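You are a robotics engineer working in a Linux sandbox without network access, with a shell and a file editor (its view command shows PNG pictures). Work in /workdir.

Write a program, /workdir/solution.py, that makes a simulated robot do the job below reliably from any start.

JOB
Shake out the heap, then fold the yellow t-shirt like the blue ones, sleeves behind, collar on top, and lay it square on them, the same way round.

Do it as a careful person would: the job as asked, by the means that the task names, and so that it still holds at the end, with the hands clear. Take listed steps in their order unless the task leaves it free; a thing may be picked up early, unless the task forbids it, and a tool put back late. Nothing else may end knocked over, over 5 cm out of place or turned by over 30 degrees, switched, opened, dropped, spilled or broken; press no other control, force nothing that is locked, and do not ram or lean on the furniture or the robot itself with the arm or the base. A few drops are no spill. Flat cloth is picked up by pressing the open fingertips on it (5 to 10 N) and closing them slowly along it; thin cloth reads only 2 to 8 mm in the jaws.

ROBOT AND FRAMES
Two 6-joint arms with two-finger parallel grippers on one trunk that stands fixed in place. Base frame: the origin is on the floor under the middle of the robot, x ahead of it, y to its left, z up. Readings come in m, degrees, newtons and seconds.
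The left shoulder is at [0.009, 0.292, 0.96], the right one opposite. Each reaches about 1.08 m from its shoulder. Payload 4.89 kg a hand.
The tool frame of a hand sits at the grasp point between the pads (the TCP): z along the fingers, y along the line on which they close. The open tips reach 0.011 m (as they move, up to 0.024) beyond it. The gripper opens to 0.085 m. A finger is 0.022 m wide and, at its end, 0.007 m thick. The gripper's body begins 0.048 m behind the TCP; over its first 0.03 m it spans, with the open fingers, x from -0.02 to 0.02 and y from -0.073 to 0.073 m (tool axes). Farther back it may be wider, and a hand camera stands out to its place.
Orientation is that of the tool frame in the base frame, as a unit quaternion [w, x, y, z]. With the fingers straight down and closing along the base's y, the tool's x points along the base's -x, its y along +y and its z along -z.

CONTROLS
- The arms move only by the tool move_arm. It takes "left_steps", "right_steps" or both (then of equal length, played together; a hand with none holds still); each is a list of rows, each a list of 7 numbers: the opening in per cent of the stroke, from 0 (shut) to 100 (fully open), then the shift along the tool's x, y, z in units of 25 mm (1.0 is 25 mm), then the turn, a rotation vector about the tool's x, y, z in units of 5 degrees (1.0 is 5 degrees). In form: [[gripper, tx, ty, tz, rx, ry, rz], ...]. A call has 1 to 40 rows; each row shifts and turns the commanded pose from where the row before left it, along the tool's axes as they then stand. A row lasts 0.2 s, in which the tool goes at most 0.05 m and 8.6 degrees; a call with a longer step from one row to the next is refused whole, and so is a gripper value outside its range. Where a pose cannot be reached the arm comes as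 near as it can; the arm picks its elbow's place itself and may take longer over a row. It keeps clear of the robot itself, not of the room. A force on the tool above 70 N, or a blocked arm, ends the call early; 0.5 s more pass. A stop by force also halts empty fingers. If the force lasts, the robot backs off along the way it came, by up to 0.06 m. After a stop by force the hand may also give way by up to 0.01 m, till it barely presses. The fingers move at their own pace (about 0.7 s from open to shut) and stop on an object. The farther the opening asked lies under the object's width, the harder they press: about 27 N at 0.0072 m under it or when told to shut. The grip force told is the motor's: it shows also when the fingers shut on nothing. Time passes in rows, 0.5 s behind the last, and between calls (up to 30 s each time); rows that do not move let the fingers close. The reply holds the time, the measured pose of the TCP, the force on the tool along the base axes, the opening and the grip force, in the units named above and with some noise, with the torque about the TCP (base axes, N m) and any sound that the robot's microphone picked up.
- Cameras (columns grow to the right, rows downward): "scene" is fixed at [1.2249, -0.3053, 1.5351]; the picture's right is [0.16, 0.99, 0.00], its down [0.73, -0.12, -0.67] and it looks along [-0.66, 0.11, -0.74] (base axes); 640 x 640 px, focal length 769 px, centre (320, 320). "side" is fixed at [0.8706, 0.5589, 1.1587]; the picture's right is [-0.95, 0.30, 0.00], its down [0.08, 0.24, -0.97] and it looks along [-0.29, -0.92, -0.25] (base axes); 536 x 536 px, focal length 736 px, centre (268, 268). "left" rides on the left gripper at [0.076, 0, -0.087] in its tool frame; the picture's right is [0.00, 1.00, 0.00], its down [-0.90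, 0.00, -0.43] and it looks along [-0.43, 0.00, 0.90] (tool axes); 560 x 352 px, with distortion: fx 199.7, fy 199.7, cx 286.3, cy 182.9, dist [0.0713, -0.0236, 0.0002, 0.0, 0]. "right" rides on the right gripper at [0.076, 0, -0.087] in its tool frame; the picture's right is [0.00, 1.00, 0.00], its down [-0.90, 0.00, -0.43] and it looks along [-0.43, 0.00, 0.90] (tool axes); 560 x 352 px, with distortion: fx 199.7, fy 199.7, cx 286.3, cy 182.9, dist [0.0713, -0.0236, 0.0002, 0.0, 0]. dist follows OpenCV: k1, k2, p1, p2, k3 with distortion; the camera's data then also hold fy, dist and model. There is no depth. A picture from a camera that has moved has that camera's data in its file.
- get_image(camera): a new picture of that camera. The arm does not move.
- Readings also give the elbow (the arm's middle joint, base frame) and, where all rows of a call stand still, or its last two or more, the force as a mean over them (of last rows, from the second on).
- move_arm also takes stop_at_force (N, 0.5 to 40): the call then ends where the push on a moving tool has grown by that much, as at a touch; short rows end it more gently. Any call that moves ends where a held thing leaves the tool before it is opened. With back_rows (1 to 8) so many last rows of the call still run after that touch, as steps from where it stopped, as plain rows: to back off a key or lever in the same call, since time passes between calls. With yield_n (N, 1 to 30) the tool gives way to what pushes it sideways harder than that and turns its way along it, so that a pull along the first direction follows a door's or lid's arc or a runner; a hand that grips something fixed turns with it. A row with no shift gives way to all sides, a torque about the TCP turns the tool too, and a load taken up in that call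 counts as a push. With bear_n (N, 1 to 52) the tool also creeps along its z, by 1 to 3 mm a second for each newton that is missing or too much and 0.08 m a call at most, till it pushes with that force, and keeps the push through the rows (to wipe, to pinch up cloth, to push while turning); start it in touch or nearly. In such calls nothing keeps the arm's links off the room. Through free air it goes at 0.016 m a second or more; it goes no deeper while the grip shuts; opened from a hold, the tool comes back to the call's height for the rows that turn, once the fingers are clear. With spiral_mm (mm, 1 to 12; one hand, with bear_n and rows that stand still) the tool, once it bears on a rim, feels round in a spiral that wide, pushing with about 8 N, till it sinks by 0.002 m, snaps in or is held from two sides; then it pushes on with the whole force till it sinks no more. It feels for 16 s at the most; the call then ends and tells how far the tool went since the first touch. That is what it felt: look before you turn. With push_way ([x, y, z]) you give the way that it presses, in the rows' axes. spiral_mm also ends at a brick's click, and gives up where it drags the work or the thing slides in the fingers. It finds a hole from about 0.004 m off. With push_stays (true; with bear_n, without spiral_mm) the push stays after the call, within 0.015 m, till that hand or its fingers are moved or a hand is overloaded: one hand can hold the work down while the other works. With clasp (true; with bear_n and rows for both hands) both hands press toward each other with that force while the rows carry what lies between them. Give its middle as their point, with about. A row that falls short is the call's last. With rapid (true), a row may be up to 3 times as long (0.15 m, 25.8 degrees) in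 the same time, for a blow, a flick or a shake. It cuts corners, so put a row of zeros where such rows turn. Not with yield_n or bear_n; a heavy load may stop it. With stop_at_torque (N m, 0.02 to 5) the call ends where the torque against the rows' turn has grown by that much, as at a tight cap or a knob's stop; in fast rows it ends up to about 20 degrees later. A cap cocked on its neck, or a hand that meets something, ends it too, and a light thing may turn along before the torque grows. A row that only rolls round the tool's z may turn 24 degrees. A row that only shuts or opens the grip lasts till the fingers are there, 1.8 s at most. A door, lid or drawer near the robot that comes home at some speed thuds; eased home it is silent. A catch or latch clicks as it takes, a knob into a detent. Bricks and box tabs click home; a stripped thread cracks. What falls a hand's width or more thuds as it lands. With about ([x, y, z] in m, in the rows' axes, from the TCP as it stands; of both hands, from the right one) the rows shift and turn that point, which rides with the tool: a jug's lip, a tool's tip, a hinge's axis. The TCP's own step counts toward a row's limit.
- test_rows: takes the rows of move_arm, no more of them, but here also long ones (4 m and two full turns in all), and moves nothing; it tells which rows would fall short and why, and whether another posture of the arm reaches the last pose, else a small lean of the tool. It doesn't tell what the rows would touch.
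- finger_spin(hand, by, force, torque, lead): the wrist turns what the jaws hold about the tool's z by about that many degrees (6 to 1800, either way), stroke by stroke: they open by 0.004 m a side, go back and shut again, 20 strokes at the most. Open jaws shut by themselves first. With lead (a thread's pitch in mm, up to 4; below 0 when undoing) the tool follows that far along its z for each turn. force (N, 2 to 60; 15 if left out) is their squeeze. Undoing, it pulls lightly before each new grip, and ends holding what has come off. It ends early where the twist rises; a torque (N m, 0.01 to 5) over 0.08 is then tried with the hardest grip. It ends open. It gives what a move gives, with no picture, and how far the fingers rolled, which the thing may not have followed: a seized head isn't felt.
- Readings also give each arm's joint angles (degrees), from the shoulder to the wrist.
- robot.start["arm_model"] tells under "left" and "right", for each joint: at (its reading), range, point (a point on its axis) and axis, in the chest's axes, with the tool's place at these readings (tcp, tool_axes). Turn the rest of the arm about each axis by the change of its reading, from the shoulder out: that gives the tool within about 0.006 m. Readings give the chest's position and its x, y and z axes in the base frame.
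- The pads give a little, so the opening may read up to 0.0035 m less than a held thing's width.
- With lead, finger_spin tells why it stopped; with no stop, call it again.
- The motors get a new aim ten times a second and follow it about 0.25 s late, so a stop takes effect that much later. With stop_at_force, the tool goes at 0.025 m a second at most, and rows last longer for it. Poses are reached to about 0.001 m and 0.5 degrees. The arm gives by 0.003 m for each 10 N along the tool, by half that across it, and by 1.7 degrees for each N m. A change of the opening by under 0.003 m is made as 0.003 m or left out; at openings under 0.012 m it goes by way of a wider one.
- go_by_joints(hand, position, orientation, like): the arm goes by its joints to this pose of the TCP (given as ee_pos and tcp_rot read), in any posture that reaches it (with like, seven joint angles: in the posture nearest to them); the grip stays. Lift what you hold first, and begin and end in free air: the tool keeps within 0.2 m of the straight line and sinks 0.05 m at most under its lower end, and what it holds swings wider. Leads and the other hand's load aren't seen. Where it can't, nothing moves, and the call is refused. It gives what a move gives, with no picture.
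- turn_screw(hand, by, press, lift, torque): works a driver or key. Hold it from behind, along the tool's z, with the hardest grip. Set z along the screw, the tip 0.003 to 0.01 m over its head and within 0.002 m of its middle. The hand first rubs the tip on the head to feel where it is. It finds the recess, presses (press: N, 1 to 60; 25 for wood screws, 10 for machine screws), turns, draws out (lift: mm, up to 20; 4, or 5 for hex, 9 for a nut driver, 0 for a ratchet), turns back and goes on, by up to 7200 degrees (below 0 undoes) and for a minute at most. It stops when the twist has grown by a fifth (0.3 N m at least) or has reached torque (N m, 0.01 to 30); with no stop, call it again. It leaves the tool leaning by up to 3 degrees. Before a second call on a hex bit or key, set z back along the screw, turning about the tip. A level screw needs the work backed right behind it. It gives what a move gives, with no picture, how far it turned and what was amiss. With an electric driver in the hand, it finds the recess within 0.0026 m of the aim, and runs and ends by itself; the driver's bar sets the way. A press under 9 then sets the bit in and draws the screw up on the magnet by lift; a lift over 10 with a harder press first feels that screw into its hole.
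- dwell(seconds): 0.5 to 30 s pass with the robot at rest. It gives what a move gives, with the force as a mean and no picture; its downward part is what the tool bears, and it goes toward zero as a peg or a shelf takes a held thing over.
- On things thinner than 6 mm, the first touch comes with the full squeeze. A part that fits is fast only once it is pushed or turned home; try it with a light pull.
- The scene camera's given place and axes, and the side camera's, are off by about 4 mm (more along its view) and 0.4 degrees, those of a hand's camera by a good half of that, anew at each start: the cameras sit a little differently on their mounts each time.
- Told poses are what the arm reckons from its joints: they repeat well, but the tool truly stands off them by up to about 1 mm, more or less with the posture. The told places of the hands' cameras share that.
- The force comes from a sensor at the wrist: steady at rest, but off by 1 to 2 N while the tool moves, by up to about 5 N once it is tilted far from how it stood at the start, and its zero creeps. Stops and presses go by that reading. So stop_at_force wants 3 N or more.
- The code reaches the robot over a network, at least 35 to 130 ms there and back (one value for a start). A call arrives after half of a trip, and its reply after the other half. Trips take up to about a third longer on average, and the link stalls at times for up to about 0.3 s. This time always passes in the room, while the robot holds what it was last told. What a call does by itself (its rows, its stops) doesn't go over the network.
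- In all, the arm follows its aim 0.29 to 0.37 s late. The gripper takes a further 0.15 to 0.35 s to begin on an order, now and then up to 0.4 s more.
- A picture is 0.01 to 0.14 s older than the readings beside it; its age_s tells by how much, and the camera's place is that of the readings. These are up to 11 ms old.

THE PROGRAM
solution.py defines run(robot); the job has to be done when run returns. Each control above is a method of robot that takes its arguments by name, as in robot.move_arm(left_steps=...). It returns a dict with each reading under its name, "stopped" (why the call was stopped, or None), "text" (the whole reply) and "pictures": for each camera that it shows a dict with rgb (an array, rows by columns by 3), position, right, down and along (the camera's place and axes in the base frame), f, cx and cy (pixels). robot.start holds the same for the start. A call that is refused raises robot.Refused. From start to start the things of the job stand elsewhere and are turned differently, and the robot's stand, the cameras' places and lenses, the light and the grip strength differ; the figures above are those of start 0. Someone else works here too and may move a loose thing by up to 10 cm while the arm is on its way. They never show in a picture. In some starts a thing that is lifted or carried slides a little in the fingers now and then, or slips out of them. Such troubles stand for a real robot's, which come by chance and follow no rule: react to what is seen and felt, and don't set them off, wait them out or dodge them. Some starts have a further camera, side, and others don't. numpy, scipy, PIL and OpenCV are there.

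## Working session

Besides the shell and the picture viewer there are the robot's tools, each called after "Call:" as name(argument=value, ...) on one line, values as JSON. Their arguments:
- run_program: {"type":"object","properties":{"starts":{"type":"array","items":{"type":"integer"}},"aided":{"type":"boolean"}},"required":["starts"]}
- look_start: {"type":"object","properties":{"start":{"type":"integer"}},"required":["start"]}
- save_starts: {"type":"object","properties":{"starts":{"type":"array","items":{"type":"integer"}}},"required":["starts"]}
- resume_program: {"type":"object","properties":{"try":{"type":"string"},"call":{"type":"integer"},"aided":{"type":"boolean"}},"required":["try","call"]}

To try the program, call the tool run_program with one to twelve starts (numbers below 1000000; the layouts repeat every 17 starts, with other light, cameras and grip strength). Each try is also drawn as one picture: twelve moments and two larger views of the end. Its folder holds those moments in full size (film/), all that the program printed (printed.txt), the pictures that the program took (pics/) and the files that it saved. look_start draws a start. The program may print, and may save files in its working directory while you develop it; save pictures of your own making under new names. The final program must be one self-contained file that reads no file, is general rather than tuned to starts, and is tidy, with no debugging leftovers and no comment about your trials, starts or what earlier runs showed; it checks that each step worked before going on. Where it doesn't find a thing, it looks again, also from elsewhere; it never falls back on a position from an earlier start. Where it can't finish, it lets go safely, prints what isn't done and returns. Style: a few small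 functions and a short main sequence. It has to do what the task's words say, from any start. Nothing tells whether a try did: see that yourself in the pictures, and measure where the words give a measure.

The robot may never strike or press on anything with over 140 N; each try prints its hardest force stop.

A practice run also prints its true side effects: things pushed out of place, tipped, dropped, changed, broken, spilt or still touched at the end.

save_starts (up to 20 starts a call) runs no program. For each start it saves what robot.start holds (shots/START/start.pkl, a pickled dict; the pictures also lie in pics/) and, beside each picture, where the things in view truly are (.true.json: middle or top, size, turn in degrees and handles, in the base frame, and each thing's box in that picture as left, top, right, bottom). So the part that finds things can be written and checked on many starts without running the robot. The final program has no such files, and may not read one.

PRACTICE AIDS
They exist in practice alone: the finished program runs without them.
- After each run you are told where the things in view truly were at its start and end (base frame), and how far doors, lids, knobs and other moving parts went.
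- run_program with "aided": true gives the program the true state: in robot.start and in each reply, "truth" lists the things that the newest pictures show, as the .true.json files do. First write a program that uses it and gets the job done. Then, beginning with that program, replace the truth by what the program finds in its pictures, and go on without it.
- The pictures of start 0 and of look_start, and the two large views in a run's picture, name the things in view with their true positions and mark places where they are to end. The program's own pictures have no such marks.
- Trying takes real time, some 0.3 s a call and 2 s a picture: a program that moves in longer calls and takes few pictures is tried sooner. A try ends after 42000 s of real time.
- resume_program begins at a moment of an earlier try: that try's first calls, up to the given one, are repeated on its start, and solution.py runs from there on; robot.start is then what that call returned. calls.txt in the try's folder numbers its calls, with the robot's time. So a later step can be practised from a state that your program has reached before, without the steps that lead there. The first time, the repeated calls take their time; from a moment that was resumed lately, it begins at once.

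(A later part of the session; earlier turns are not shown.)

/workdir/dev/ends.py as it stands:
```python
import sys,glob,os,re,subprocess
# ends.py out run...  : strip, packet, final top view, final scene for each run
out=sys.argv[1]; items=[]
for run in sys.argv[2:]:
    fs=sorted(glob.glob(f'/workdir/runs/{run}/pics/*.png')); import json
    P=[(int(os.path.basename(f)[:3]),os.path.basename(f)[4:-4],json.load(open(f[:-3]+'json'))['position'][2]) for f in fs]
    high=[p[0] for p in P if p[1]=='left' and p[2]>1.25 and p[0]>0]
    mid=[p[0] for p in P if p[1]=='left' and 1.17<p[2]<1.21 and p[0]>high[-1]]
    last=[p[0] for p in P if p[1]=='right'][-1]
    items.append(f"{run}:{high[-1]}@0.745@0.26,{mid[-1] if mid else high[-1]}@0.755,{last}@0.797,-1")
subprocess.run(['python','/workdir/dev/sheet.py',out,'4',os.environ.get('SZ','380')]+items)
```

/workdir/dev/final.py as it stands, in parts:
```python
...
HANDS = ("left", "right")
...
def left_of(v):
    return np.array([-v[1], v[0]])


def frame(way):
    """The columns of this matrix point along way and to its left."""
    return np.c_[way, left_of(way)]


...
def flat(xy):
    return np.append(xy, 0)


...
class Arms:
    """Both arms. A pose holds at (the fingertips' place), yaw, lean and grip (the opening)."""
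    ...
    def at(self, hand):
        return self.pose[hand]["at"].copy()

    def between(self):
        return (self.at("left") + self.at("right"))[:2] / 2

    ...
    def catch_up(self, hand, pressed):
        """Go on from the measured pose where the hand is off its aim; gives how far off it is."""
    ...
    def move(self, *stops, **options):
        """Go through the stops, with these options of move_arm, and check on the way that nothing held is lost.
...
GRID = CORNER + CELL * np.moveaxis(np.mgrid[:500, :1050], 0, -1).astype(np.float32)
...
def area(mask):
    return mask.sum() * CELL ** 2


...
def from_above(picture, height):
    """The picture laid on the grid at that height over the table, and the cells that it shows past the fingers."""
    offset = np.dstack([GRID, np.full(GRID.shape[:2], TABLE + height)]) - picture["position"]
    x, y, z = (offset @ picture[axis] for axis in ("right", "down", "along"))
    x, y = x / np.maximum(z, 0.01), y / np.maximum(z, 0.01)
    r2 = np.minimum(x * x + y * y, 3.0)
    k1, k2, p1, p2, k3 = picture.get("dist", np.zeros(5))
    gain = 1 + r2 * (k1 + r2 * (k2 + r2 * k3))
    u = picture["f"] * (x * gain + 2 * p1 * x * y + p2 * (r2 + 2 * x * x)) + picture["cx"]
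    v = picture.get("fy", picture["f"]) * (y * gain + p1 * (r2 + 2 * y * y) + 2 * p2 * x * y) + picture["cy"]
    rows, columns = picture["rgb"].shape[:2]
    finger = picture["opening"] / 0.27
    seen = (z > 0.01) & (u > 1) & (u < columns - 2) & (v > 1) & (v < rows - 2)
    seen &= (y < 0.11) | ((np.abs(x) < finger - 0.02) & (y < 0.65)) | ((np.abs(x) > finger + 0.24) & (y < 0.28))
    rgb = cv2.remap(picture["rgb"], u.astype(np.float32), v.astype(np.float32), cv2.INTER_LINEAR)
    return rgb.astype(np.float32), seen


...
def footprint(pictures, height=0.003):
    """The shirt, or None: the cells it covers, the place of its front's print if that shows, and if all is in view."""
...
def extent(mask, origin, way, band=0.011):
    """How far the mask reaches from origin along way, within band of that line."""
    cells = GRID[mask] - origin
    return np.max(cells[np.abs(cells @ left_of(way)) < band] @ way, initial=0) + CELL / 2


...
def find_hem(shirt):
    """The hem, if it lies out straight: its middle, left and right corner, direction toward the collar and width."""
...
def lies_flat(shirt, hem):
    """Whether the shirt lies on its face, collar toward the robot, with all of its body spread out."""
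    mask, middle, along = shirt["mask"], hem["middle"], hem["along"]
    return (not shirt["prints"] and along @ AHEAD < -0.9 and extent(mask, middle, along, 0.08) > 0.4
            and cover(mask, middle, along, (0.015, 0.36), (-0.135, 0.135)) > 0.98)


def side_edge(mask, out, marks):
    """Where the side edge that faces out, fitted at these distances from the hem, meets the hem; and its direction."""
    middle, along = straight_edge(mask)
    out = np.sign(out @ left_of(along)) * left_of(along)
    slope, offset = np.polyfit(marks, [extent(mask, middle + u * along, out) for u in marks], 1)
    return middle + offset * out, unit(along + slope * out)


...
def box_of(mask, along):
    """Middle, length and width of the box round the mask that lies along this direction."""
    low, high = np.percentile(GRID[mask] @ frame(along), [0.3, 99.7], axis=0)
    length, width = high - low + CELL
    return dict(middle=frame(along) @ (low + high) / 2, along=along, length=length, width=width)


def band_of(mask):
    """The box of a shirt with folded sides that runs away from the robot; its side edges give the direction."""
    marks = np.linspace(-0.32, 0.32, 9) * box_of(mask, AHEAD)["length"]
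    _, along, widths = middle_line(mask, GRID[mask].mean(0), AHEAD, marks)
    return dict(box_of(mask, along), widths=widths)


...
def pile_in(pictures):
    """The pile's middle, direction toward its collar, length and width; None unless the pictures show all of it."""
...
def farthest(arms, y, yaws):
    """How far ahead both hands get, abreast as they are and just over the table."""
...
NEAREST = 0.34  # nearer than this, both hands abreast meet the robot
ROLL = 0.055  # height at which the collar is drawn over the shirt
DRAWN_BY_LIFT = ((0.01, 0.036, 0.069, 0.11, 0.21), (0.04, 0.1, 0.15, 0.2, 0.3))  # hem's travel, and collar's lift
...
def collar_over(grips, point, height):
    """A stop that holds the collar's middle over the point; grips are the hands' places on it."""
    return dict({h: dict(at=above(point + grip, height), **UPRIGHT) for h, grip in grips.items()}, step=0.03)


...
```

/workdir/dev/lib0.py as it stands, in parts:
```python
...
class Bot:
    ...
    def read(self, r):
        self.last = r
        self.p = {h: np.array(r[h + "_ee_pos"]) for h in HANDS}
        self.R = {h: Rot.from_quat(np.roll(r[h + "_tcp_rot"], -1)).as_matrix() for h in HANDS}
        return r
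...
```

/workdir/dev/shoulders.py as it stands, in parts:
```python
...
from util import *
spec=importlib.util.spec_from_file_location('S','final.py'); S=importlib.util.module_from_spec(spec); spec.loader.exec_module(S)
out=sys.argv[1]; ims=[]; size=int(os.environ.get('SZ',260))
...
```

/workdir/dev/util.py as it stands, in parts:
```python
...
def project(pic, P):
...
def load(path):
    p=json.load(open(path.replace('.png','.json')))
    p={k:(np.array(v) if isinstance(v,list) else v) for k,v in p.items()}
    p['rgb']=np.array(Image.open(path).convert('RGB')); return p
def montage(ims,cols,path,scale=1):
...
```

View /tmp/s1.png

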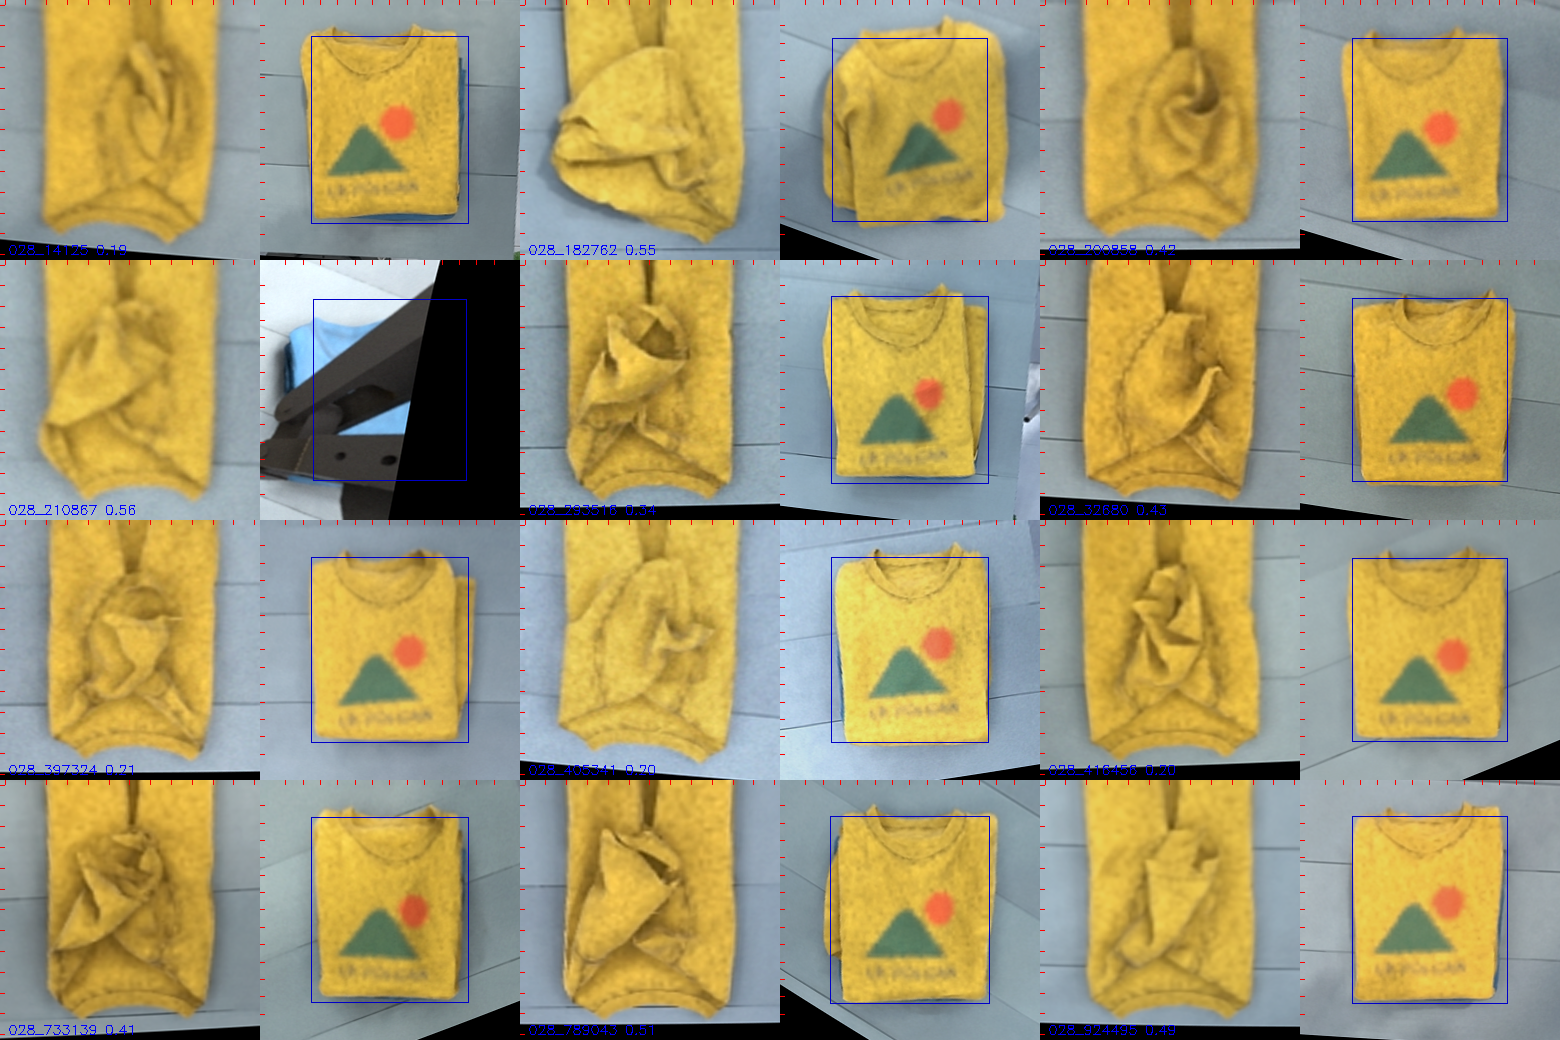

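View /tmp/s2.png

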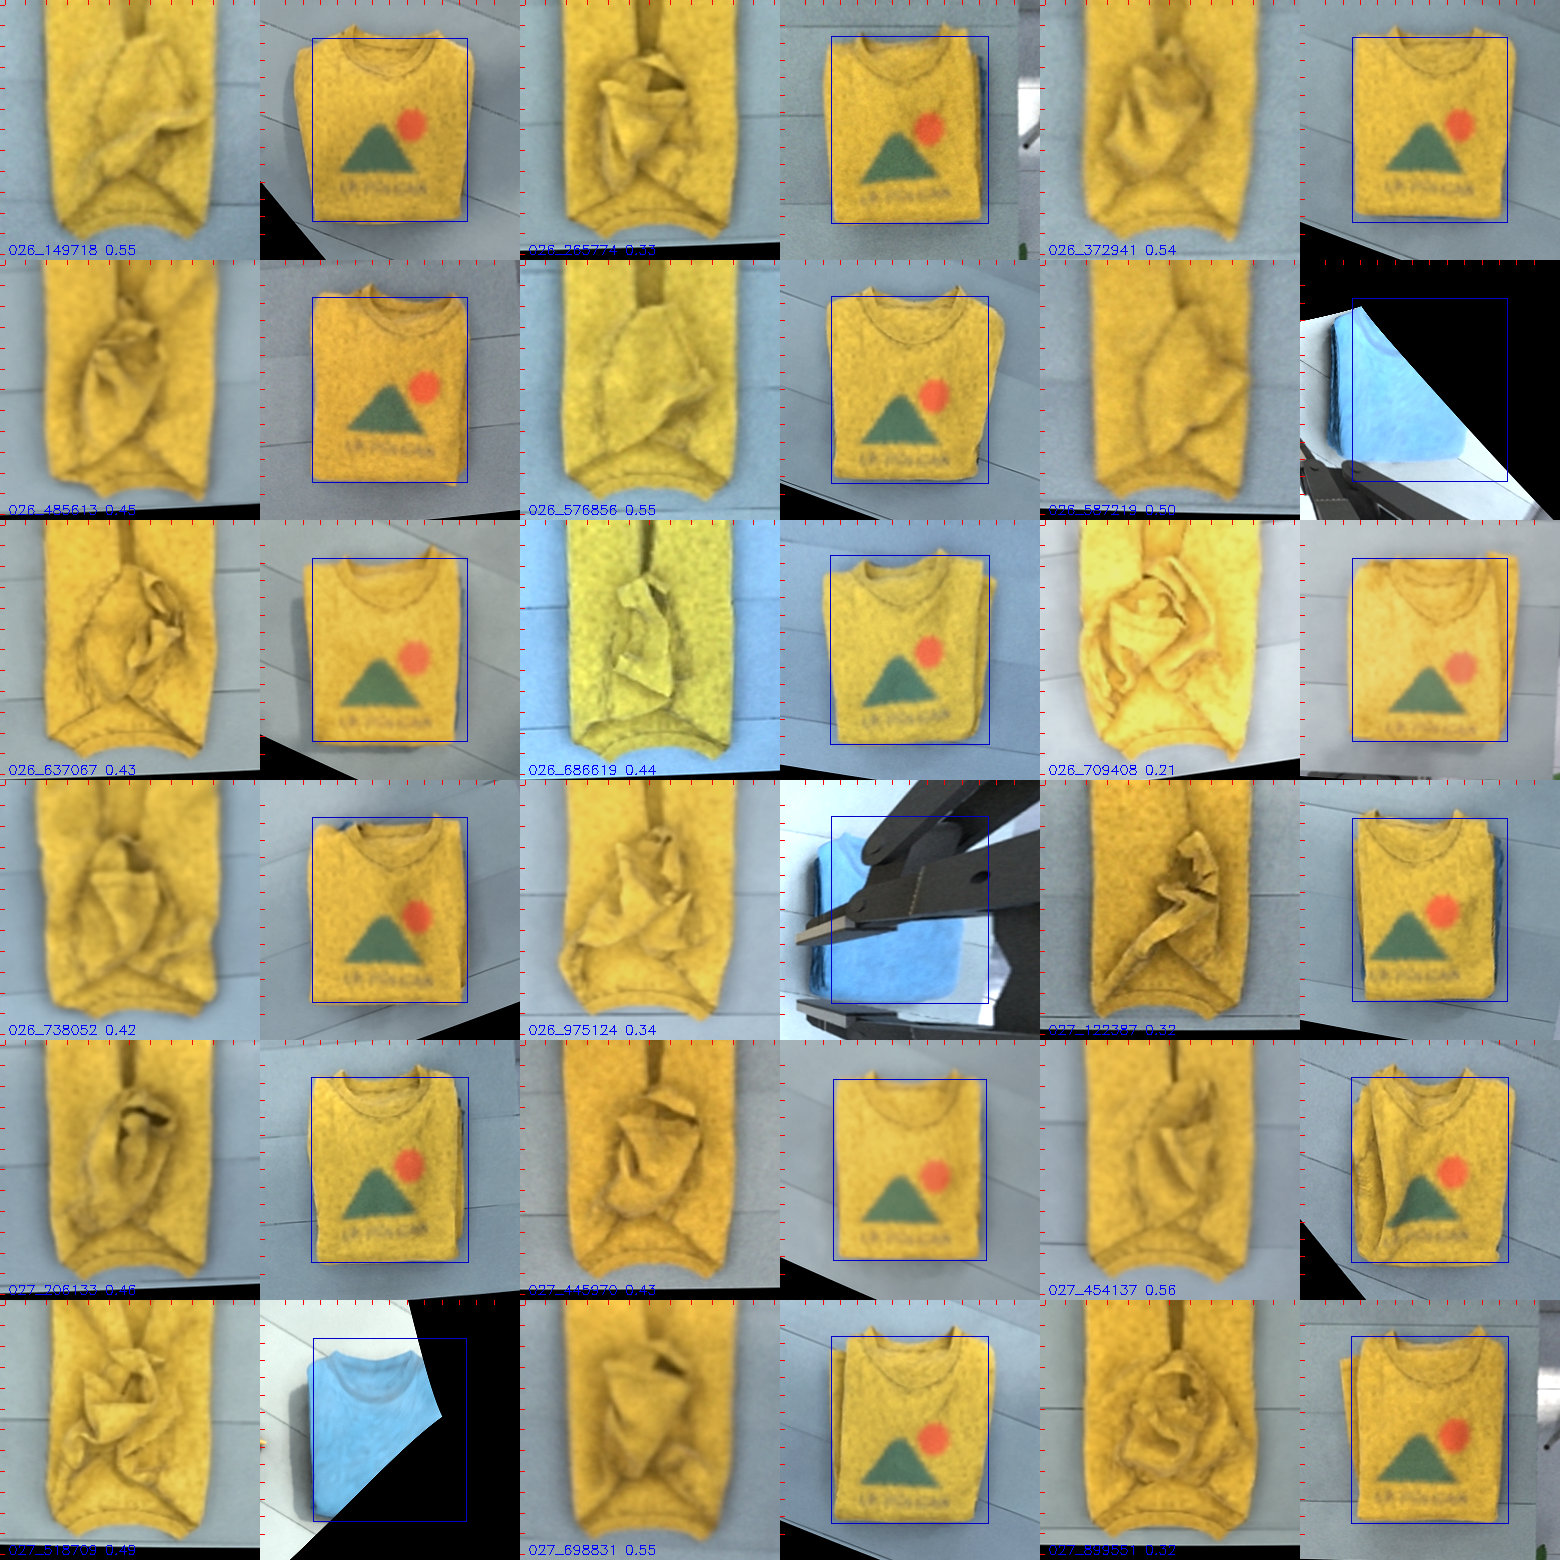

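```bash
cd /workdir/dev; cat > sleeves.py <<'E'
import sys,glob,os,json,importlib.util,cv2
import numpy as np
from util import *
spec=importlib.util.spec_from_file_location('S','final.py'); S=importlib.util.module_from_spec(spec); spec.loader.exec_module(S)
out=sys.argv[1]; ims=[]; size=int(os.environ.get('SZ',260))
def crop(p,z,c,way,R,marks=()):
    a=np.linspace(R,-R,size); U,V=np.meshgrid(a,a,indexing='ij')
    P=c+U[...,None]*way+V[...,None]*S.left_of(way)
    u,v=project(p,np.dstack([P,np.full(U.shape,z)]))
    im=cv2.remap(p['rgb'],u.astype(np.float32),v.astype(np.float32),cv2.INTER_CUBIC).astype(float)
    im=np.clip(im*235/np.percentile(im[...,0],98),0,255).astype(np.uint8)
    for k in np.arange(-0.12,0.121,0.02):
        i=int((R-k)/(2*R)*size); cv2.line(im,(i,0),(i,4),(255,0,0),1); cv2.line(im,(0,i),(4,i),(255,0,0),1)
    for m in marks:
        q=(R-(m-c)@S.frame(way))/(2*R)*size; cv2.circle(im,(int(q[1]),int(q[0])),3,(255,0,0),-1)
    return im
for run in sys.argv[2:]:
    fs=[f for f in sorted(glob.glob(f'/workdir/runs/{run}/pics/*left.png'))[1:]]
    ps=[dict(load(f),opening=0.085) for f in fs]; flat=None
    for i,p in enumerate(ps):
        if p['position'][2]<1.25: continue
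        sh=S.footprint([p])
        if not sh: continue
        if flat is None:
            hem=S.find_hem(sh)
            if hem and S.lies_flat(sh,hem): flat=hem
            continue
        if i+2<len(ps) and ps[i+1]['position'][2]<1.0 and ps[i+1]['position'][1]>flat['middle'][1]+0.05:
            mask=sh['mask']; corner,along=S.side_edge(mask,S.left_of(S.AHEAD),np.linspace(0.04,0.2,7))
            o,h=-S.left_of(along),corner+flat['width']/2*S.left_of(along)
            h+=(0.1-S.extent(mask,h+0.1*along,-along))*along
            cells=S.GRID[mask]-h; cu=cells[np.argmax(cells@(o-along))]@along
            root=h+max(0.3,cu+0.02)*along; reach=S.extent(mask,root,o)
            c=h+0.34*along+0.1*o
            im=crop(p,0.744,c,-along,0.15,[root+reach*o,h+0.3*along+min(2*0.083-reach,0.4*reach-0.004)*o])
            cv2.putText(im,run.replace('start','')+' u%.3f r%.3f'%(max(0.3,cu+0.02),reach),(8,size-6),0,0.42,(0,0,255),1); ims.append(im)
            ims.append(crop(ps[i+2],0.746,c,-along,0.15)); break
montage(ims,int(os.environ.get('N',6)),out)
E
python sleeves.py /tmp/s3.png 028_start{182762,210867,293516,733139,789043} 026_start{975124,265774} 027_start{518709,698831}  028_start{14125,200858,32680,405341,924495,397324} 026_start{576856,637067} 027_start899551
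```

```text
(no output)
```

View /tmp/s3.png

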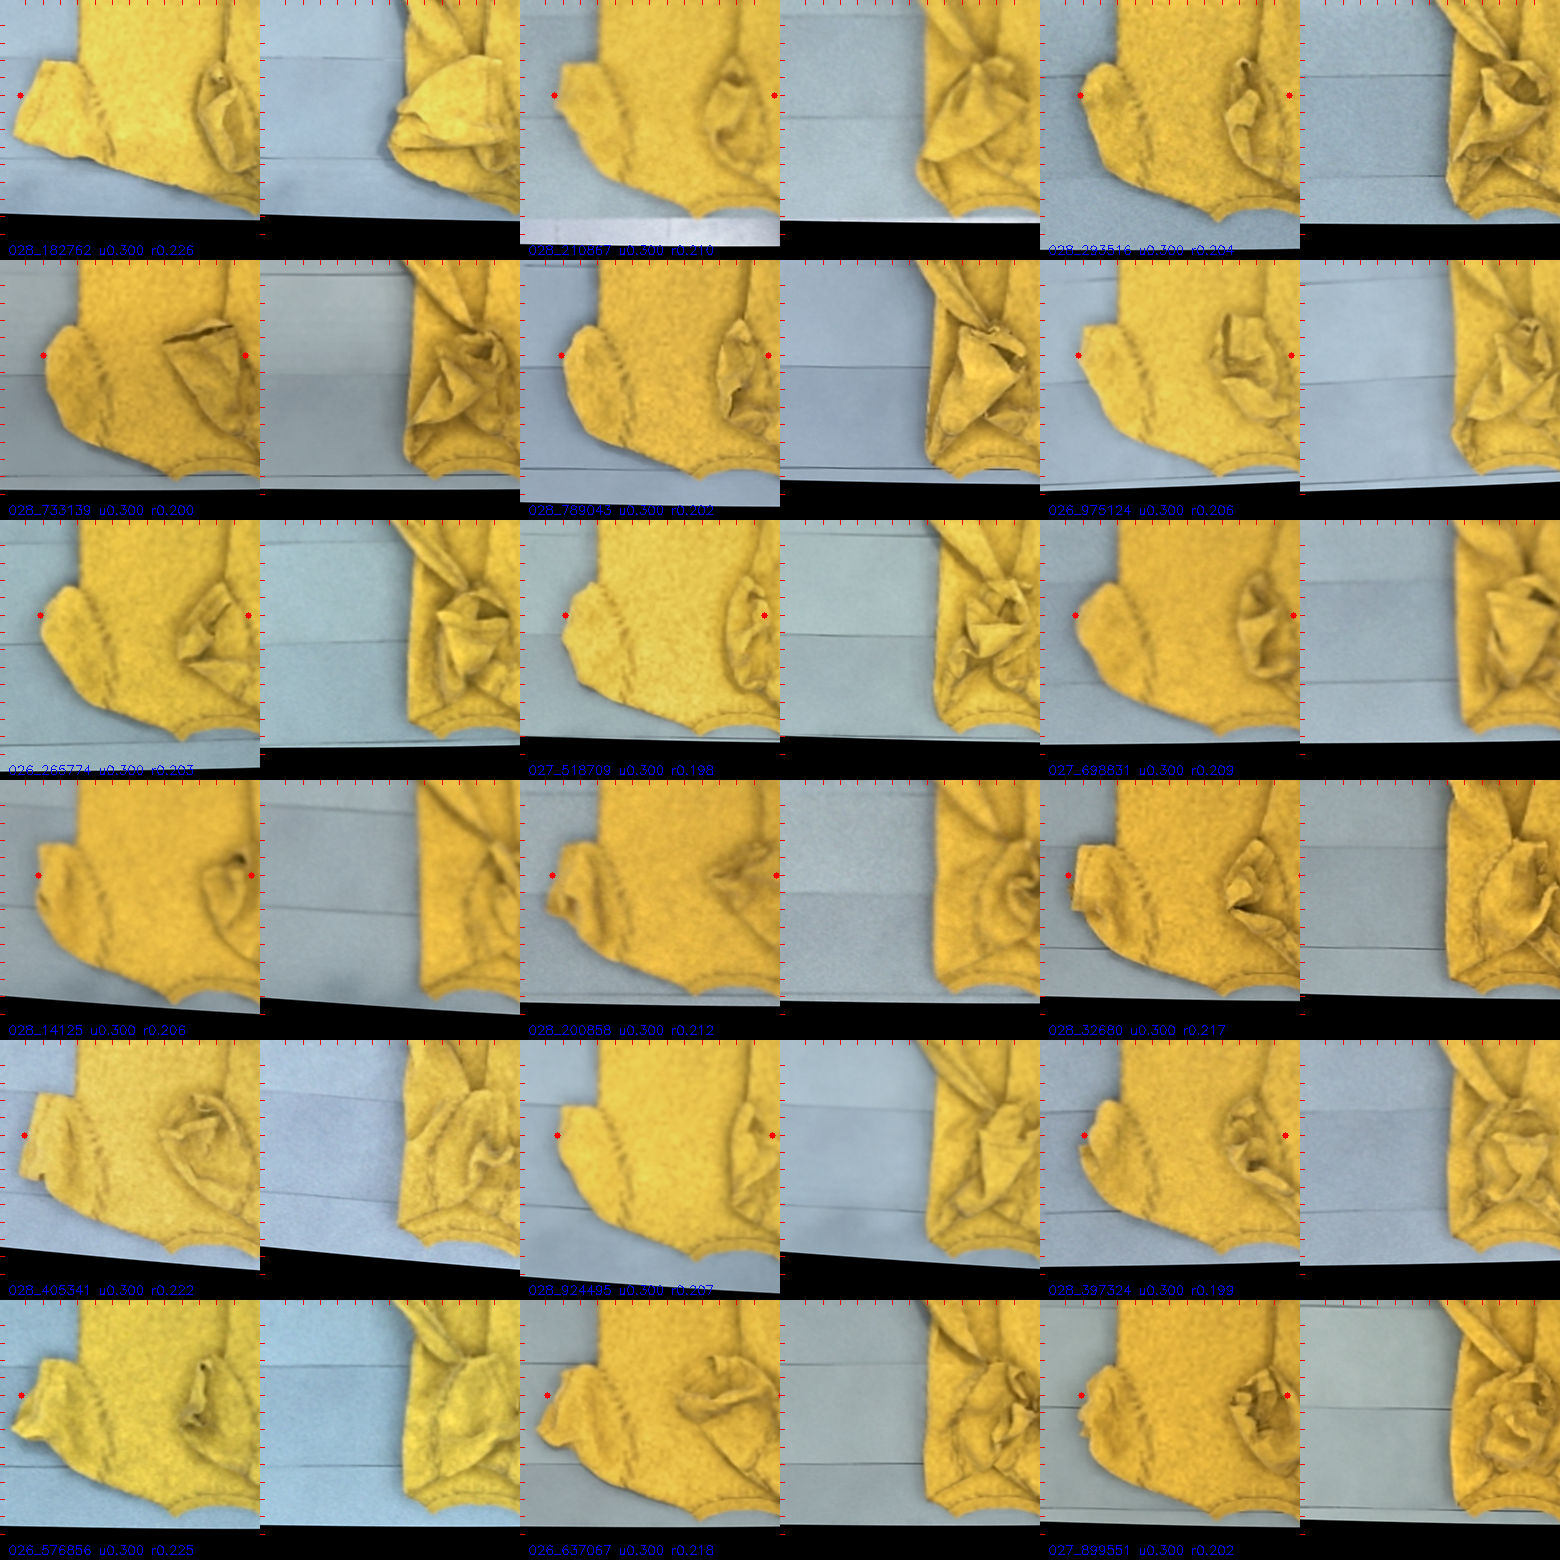

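```bash
cd /workdir/dev; SZ=380 python ends.py /tmp/e2.png 028_start397324 028_start293516 027_start899551 028_start14125
```

```text
(no output)
```

View /tmp/e2.png

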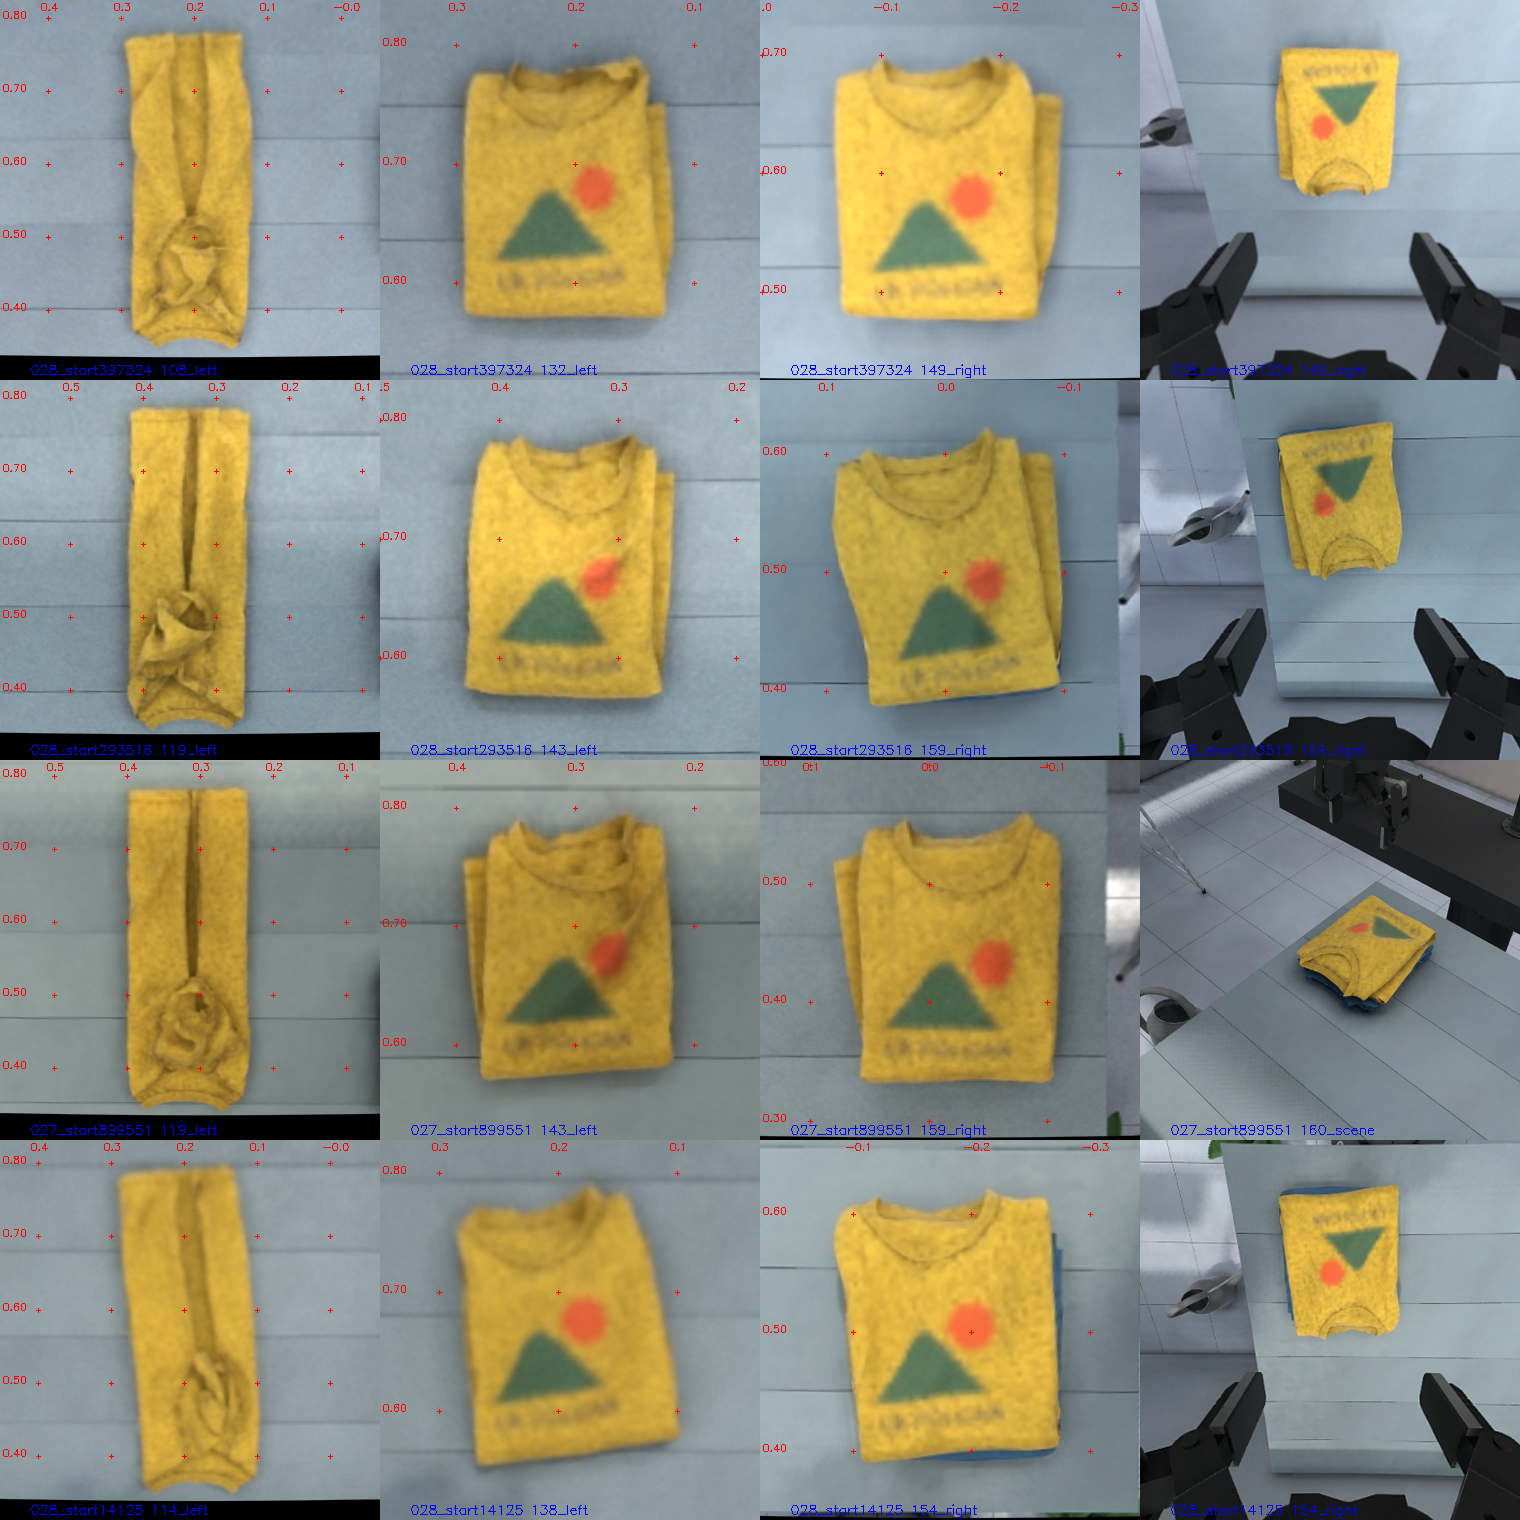

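```bash
cd /workdir/dev; cat > sizes.py <<'E'
import sys,glob,os,json,importlib.util,cv2
import numpy as np
from util import *
spec=importlib.util.spec_from_file_location('S','final.py'); S=importlib.util.module_from_spec(spec); spec.loader.exec_module(S)
mm=lambda v: np.round(1000*np.array(v)).astype(int)
for run in sorted(sum([glob.glob(f'/workdir/runs/{p}*') for p in sys.argv[1:]],[])):
    fs=sorted(glob.glob(run+'/pics/*.png')); strip=None
    for f in fs:
        if f.endswith('left.png') and not os.path.basename(f).startswith('000'):
            p=load(f); p['opening']=0.085
            if p['position'][2]>1.25:
                sh=S.footprint([p])
                if sh and not sh['prints']:
                    b=S.band_of(sh['mask'])
                    if b['length']>0.39 and b['width']<0.22: strip=(sh,b)
    if not strip: continue
    sh,b=strip; a=b['along']; l=S.left_of(a); far=b['middle']+b['length']/2*a
    sw=[sum(S.extent(sh['mask'],far-u*a,s*l) for s in (1,-1)) for u in (0.015,0.1,0.21,0.3,0.38)]
    p=dict(load([f for f in fs if f.endswith('right.png')][-1]),opening=0.085)
    if abs(p['position'][2]-1.159)>0.02: continue
    sh=S.footprint([p],0.058)
    piles=[q for q in [S.pile_in([dict(load(f),opening=0.085)]) for f in fs if f.endswith('right.png') and abs(load(f)['position'][2]-1.159)<0.01] if q]
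    if not sh: continue
    q=piles[-1]; a=q['along']; l=S.left_of(a); box=S.box_of(sh['mask'],a)
    us=np.linspace(-0.075,0.075,6)
    L,R=([S.extent(sh['mask'],q['middle']+u*a,s*l) for u in us] for s in (1,-1))
    c=(S.GRID[sh['mask']]-q['middle'])@S.frame(a)
    print(os.path.basename(run)[:3],os.path.basename(run)[9:].ljust(6),'y%.2f'%b['middle'][1],'strip',mm(sw),'box',mm([box['length'],box['width']]),'off',mm((box['middle']-q['middle'])@S.frame(a)),'L',mm(L),'R',mm(R),'fill %.2f'%(S.area(sh['mask'])/box['length']/box['width']))
E
python sizes.py 026 027 028
```

```text
026 149718 y0.55 strip [170 172 170 166 158] box [222 204] off [3 7] L [ 93  98 104 108 112 111] R [87 88 91 94 97 98] fill 0.91
026 265774 y0.33 strip [164 174 175 171 170] box [225 182] off [4 8] L [ 93  95  97 101 101 101] R [83 83 83 83 81 81] fill 0.92
026 372941 y0.54 strip [166 170 170 168 164] box [214 186] off [ 7 -4] L [88 89 90 91 90 90] R [ 85  88  93  96  99 100] fill 0.95
026 485613 y0.45 strip [167 175 171 167 164] box [222 182] off [4 0] L [92 90 88 90 92 92] R [90 92 91 91 93 91] fill 0.95
026 576856 y0.55 strip [164 170 172 170 170] box [218 201] off [ 5 -6] L [89 89 90 92 96 98] R [ 80  88  95 100 109 110] fill 0.89
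026 637067 y0.43 strip [167 170 170 169 167] box [225 180] off [1 9] L [ 91  92  95  98 100 101] R [77 79 81 82 82 82] fill 0.92
026 686619 y0.44 strip [148 157 157 158 153] box [217 193] off [0 2] L [ 87  90  94  98 102 101] R [83 86 90 93 94 99] fill 0.89
026 709408 y0.21 strip [128 164 178 174 164] box [215 197] off [ 1 -3] L [94 95 96 96 95 94] R [ 90  96  99 101 102 104] fill 0.95
026 738052 y0.42 strip [171 178 181 171 166] box [214 183] off [-3  2] L [92 92 94 96 96 94] R [91 91 91 90 88 85] fill 0.96
027 122387 y0.32 strip [154 162 160 154 154] box [216 162] off [3 6] L [77 79 85 87 89 90] R [77 75 75 76 76 75] fill 0.94
027 206133 y0.46 strip [167 172 165 160 156] box [223 179] off [4 4] L [85 87 92 95 96 94] R [84 87 86 86 85 82] fill 0.94
027 445970 y0.43 strip [170 170 172 166 164] box [213 168] off [3 2] L [83 84 86 86 87 88] R [81 83 84 83 83 83] fill 0.97
027 454137 y0.56 strip [168 170 166 164 160] box [228 186] off [ 2 -3] L [88 89 92 92 92 90] R [85 87 90 94 97 99] fill 0.91
027 698831 y0.55 strip [170 178 171 164 159] box [220 189] off [ 4 -2] L [88 90 92 93 94 94] R [81 87 91 96 99 99] fill 0.91
027 899551 y0.32 strip [168 168 170 170 172] box [219 188] off [4 7] L [ 83  90  96 100 103 105] R [81 84 84 86 87 87] fill 0.91
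028 14125  y0.19 strip [164 175 174 169 165] box [217 182] off [ 8 10] L [ 91  94  97  97 100 105] R [81 80 81 81 80 80] fill 0.95
028 182762 y0.55 strip [166 172 172 174 182] box [233 211] off [ 7 -6] L [100 101 101 101  99  92] R [109 112 115 113 112 111] fill 0.91
028 200858 y0.42 strip [168 168 170 170 170] box [215 184] off [4 9] L [ 89  92  95  98 103 103] R [80 81 83 84 86 85] fill 0.94
028 293516 y0.34 strip [166 164 166 162 162] box [215 187] off [7 5] L [ 86  87  93 100 101  99] R [79 85 87 88 89 90] fill 0.92
028 32680  y0.43 strip [165 177 169 167 167] box [219 187] off [-1 -4] L [82 87 89 89 91 92] R [ 90  94  96  97 100 100] fill 0.94
028 397324 y0.21 strip [162 164 164 162 162] box [216 188] off [ 3 -2] L [88 88 90 92 92 92] R [84 94 96 96 98 98] fill 0.93
028 405341 y0.20 strip [160 166 172 167 170] box [225 178] off [ 2 -4] L [76 78 80 85 87 87] R [92 93 95 93 93 91] fill 0.94
028 416456 y0.20 strip [166 170 170 171 173] box [214 181] off [5 4] L [88 90 92 95 97 96] R [86 87 87 88 89 88] fill 0.96
028 733139 y0.41 strip [169 169 169 164 163] box [217 171] off [7 2] L [82 85 86 87 88 90] R [82 84 85 85 84 85] fill 0.96
028 789043 y0.51 strip [164 166 164 164 166] box [219 198] off [4 0] L [ 81 101 101  99  96  87] R [ 91  92  96  99 100 101] fill 0.92
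028 924495 y0.49 strip [162 166 168 160 162] box [223 174] off [7 3] L [87 88 88 90 92 91] R [77 79 80 83 85 86] fill 0.94
```

```bash
cd /workdir/dev; python sheet.py /tmp/a.png 5 330 028_start210867:151@0.745@0.3,167@0.745@0.3,185@0.745@0.3,204@0.745@0.3,223@0.745@0.3,240@0.745@0.3,153,172,190,209; awk 'NR>=120{printf "%s:%.1f%s ", $1,$2-p,($4=="get_image"?"i":""); } {p=$2}' ../runs/028_start210867/calls.txt
```

```text
120:2.9 121:4.7 122:0.1i 123:1.3 124:0.1i 125:5.7 126:0.1i 127:0.3i 128:1.8 129:2.6 130:3.0 131:1.9 132:1.4 133:2.8 134:2.2 135:2.1 136:2.2 137:4.6 138:0.1i 139:1.1 140:0.1i 141:5.9 142:0.2i 143:0.2i 144:1.8 145:2.6 146:3.1 147:2.0 148:2.0 149:2.6 150:2.1 151:2.3 152:2.8 153:4.7 154:0.1i 155:1.0 156:0.2i 157:5.0 158:0.1i 159:0.2i 160:1.8 161:2.0 162:3.2 163:2.5 164:2.1 165:1.6 166:2.5 167:3.1 168:3.0 169:3.5 170:4.8 171:0.1i 172:1.0 173:0.1i 174:5.7 175:0.1i 176:0.3i 177:2.7 178:2.5 179:2.3 180:3.1 181:1.6 182:2.5 183:2.3 184:3.0 185:3.6 186:4.7 187:0.1i 188:1.1 189:0.1i 190:4.8 191:0.1i 192:0.3i 193:1.9 194:2.6 195:2.1 196:2.1 197:1.9 198:2.5 199:2.5 200:2.2 201:2.7 202:4.5 203:0.1i 204:1.5 
```

View /tmp/a.png

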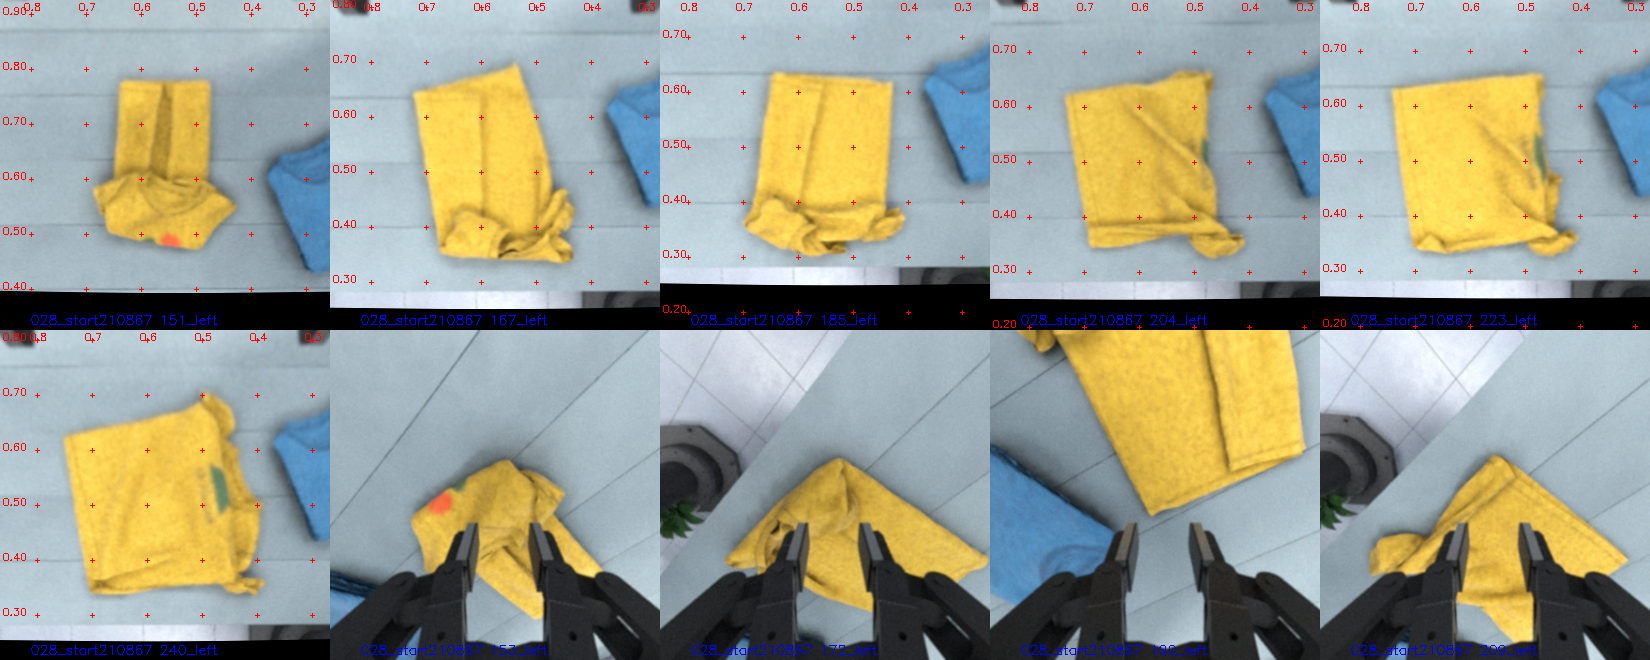

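```bash
cd /workdir/dev; cat > exp4.py <<'E'


# ---------------------------------------------------------------- DEV experiment
def show(r, tag):
    print(tag, r["clock"], r["stopped"], *(f"{h[0]} {np.round(r[h+'_ee_pos'],3)} w{r[h+'_width']} F{r[h+'_ft_force']} g{r[h+'_grasp_force']}" for h in HANDS))
    for l in r["text"].split("\n"):
        if any(k in l for k in ("short", "sound", "heard", "left the", "force on", "stopped")): print("    ", l[:300])
    for t in r.get("truth", []):
        if "yellow" in t["name"]: print("    truth", {k: v for k, v in t.items() if k not in ("name", "box", "corners")}); break

class Spy:
    def __init__(self, robot): self.r, self.start, self.Refused = robot, robot.start, robot.Refused
    def get_image(self, **k):
        r = self.r.get_image(**k); show(r, "pic"); return r
    def move_arm(self, **k):
        r = self.r.move_arm(**k); show(r, f"move {len(k.get('left_steps', k.get('right_steps')))}")
        self.get_image(camera="scene"); self.r.get_image(camera="left"); return r

def run(robot):
    show(robot.start, "start")
    arms = Arms(Spy(robot))
    for h in HANDS:
        arms.pose[h]["grip"] = 0.0
        arms.catch_up(h, True)
    way, collar = np.array([1.0, 0.0]), arms.between()
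    hem = np.array([0.803, collar[1]])
    grips = {h: arms.at(h)[:2] - collar for h in HANDS}
    limit = farthest(arms, hem[1], {h: arms.pose[h]["yaw"] for h in HANDS}) - 0.035
    excess = max(0, hem[0] - limit + 0.01)
    pull = np.clip(collar[0] - NEAREST, 0, excess)
    turn, slack, hem = collar - pull * way, max(excess - pull, 0.04), hem - excess * way
    print(limit, excess, pull, arms.pose)
    def rolling(point, least):
        return collar_over(grips, point, max(least, np.interp((point - turn) @ way, (0, slack - 0.01), (slack, ROLL))))
    lifts = (0.04, np.interp(excess - pull, *DRAWN_BY_LIFT), slack)
    try:
        arms.move(*(collar_over(grips, turn, lift) for lift in lifts), rolling(turn + 0.03 * way, ROLL))
    except Trouble as e:
        print("trouble", e)
E
cat final.py exp4.py > ../solution.py; python -c "import ast;ast.parse(open('/workdir/solution.py').read())"
```

```text
(no output)
```

Call:
resume_program(try="028_start210867", call=116, aided=true)

```text
start 210867: the program crashed; ended at 184 s after 2 calls; force stops 0; side effects: child tee is still touched; picture: runs/029_start210867/film.png
truly, at the start (base frame, m): small yellow t-shirt middle [0.824, 0.18, 0.772], its own corners (two of the hem, then the upper outer ends) [[0.748, 0.157, 0.741], [0.816, 0.182, 0.741], [0.894, 0.095, 0.741], [0.753, 0.242, 0.741]], the middle of its top edge [0.911, 0.176, 0.745], 21% lying open; folded blue t-shirt middle [0.56, 0.264, 0.771], turned -68.0 degrees; folded blue t-shirt middle [0.562, 0.257, 0.75], turned -71.0 degrees
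truly, at the end (base frame, m): small yellow t-shirt middle [0.439, 0.555, 0.804], its own corners (two of the hem, then the upper outer ends) [[0.625, 0.555, 0.755], [0.626, 0.538, 0.755], [0.404, 0.556, 0.829], [0.417, 0.611, 0.802]], the middle of its top edge [0.33, 0.534, 0.933], 35% lying open; folded blue t-shirt middle [0.56, 0.264, 0.771], turned -68.0 degrees; folded blue t-shirt middle [0.562, 0.257, 0.75], turned -71.0 degrees
start 181.7 stopped in row 6 (left hand): the held thing left the tool; the commanded pose is now the measured one l [0.418 0.623 0.768] w0.0028 F[-0.8, -0.1, 3.6] g43.2 r [0.417 0.496 0.769] w0.0136 F[0.1, 0.4, 4.1] g2.5
     stopped in row 6 (left hand): the held thing left the tool; the commanded pose is now the measured one
    truth {'centre': [0.58, 0.557, 0.749], 'top_z': 0.788, 'own_corners': [[0.796, 0.565, 0.756], [0.798, 0.546, 0.756], [0.512, 0.563, 0.761], [0.508, 0.559, 0.769]], 'lies_open': 0.45, 'neck': [0.405, 0.534, 0.756]}
0.5849999999999999 0.2280000000000002 0.0795455956838575 {'left': {'at': array([0.42058458, 0.62302333, 0.74337745]), 'yaw': np.float64(-88.86386029852319), 'lean': array([ 6.56655637, -0.01595914]), 'grip': 0.0}, 'right': {'at': array([0.41850662, 0.50253297, 0.74517846]), 'yaw': np.float64(101.64935861266812), 'lean': array([ 3.23639486, 16.3512097 ]), 'grip': 0.0}}
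move 8 184.2 None l [0.34  0.623 0.945] w0.0028 F[0.1, -0.2, -0.3] g43.2 r [0.342 0.494 0.942] w0.0044 F[0.8, 0.8, 0.9] g42.9
    truth {'centre': [0.439, 0.555, 0.804], 'top_z': 0.948, 'own_corners': [[0.625, 0.555, 0.755], [0.626, 0.537, 0.755], [0.403, 0.556, 0.828], [0.419, 0.61, 0.803]], 'lies_open': 0.35, 'neck': [0.33, 0.534, 0.933]}
Traceback (most recent call last):
  File "solution.py", line 1081, in run
    arms.move(*(collar_over(grips, turn, lift) for lift in lifts), rolling(turn + 0.03 * way, ROLL))
    ~~~~~~~~~^^^^^^^^^^^^^^^^^^^^^^^^^^^^^^^^^^^^^^^^^^^^^^^^^^^^^^^^^^^^^^^^^^^^^^^^^^^^^^^^^^^^^^^
  File "solution.py", line 279, in move
    self.reply, self.pose = self.robot.move_arm(**rows, **options), dict(part[-1])
                            ~~~~~~~~~~~~~~~~~~~^^^^^^^^^^^^^^^^^^^
  File "solution.py", line 1061, in move_arm
    self.get_image(camera="scene"); self.r.get_image(camera="left"); return r
    ~~~~~~~~~~~~~~^^^^^^^^^^^^^^^^
  File "solution.py", line 1058, in get_image
    r = self.r.get_image(**k); show(r, "pic"); return r
                               ~~~~^^^^^^^^^^
  File "solution.py", line 1049, in show
    print(tag, r["clock"], r["stopped"], *(f"{h[0]} {np.round(r[h+'_ee_pos'],3)} w{r[h+'_width']} F{r[h+'_ft_force']} g{r[h+'_grasp_force']}" for h in HANDS))
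               ~^^^^^^^^^
KeyError: 'clock'
```

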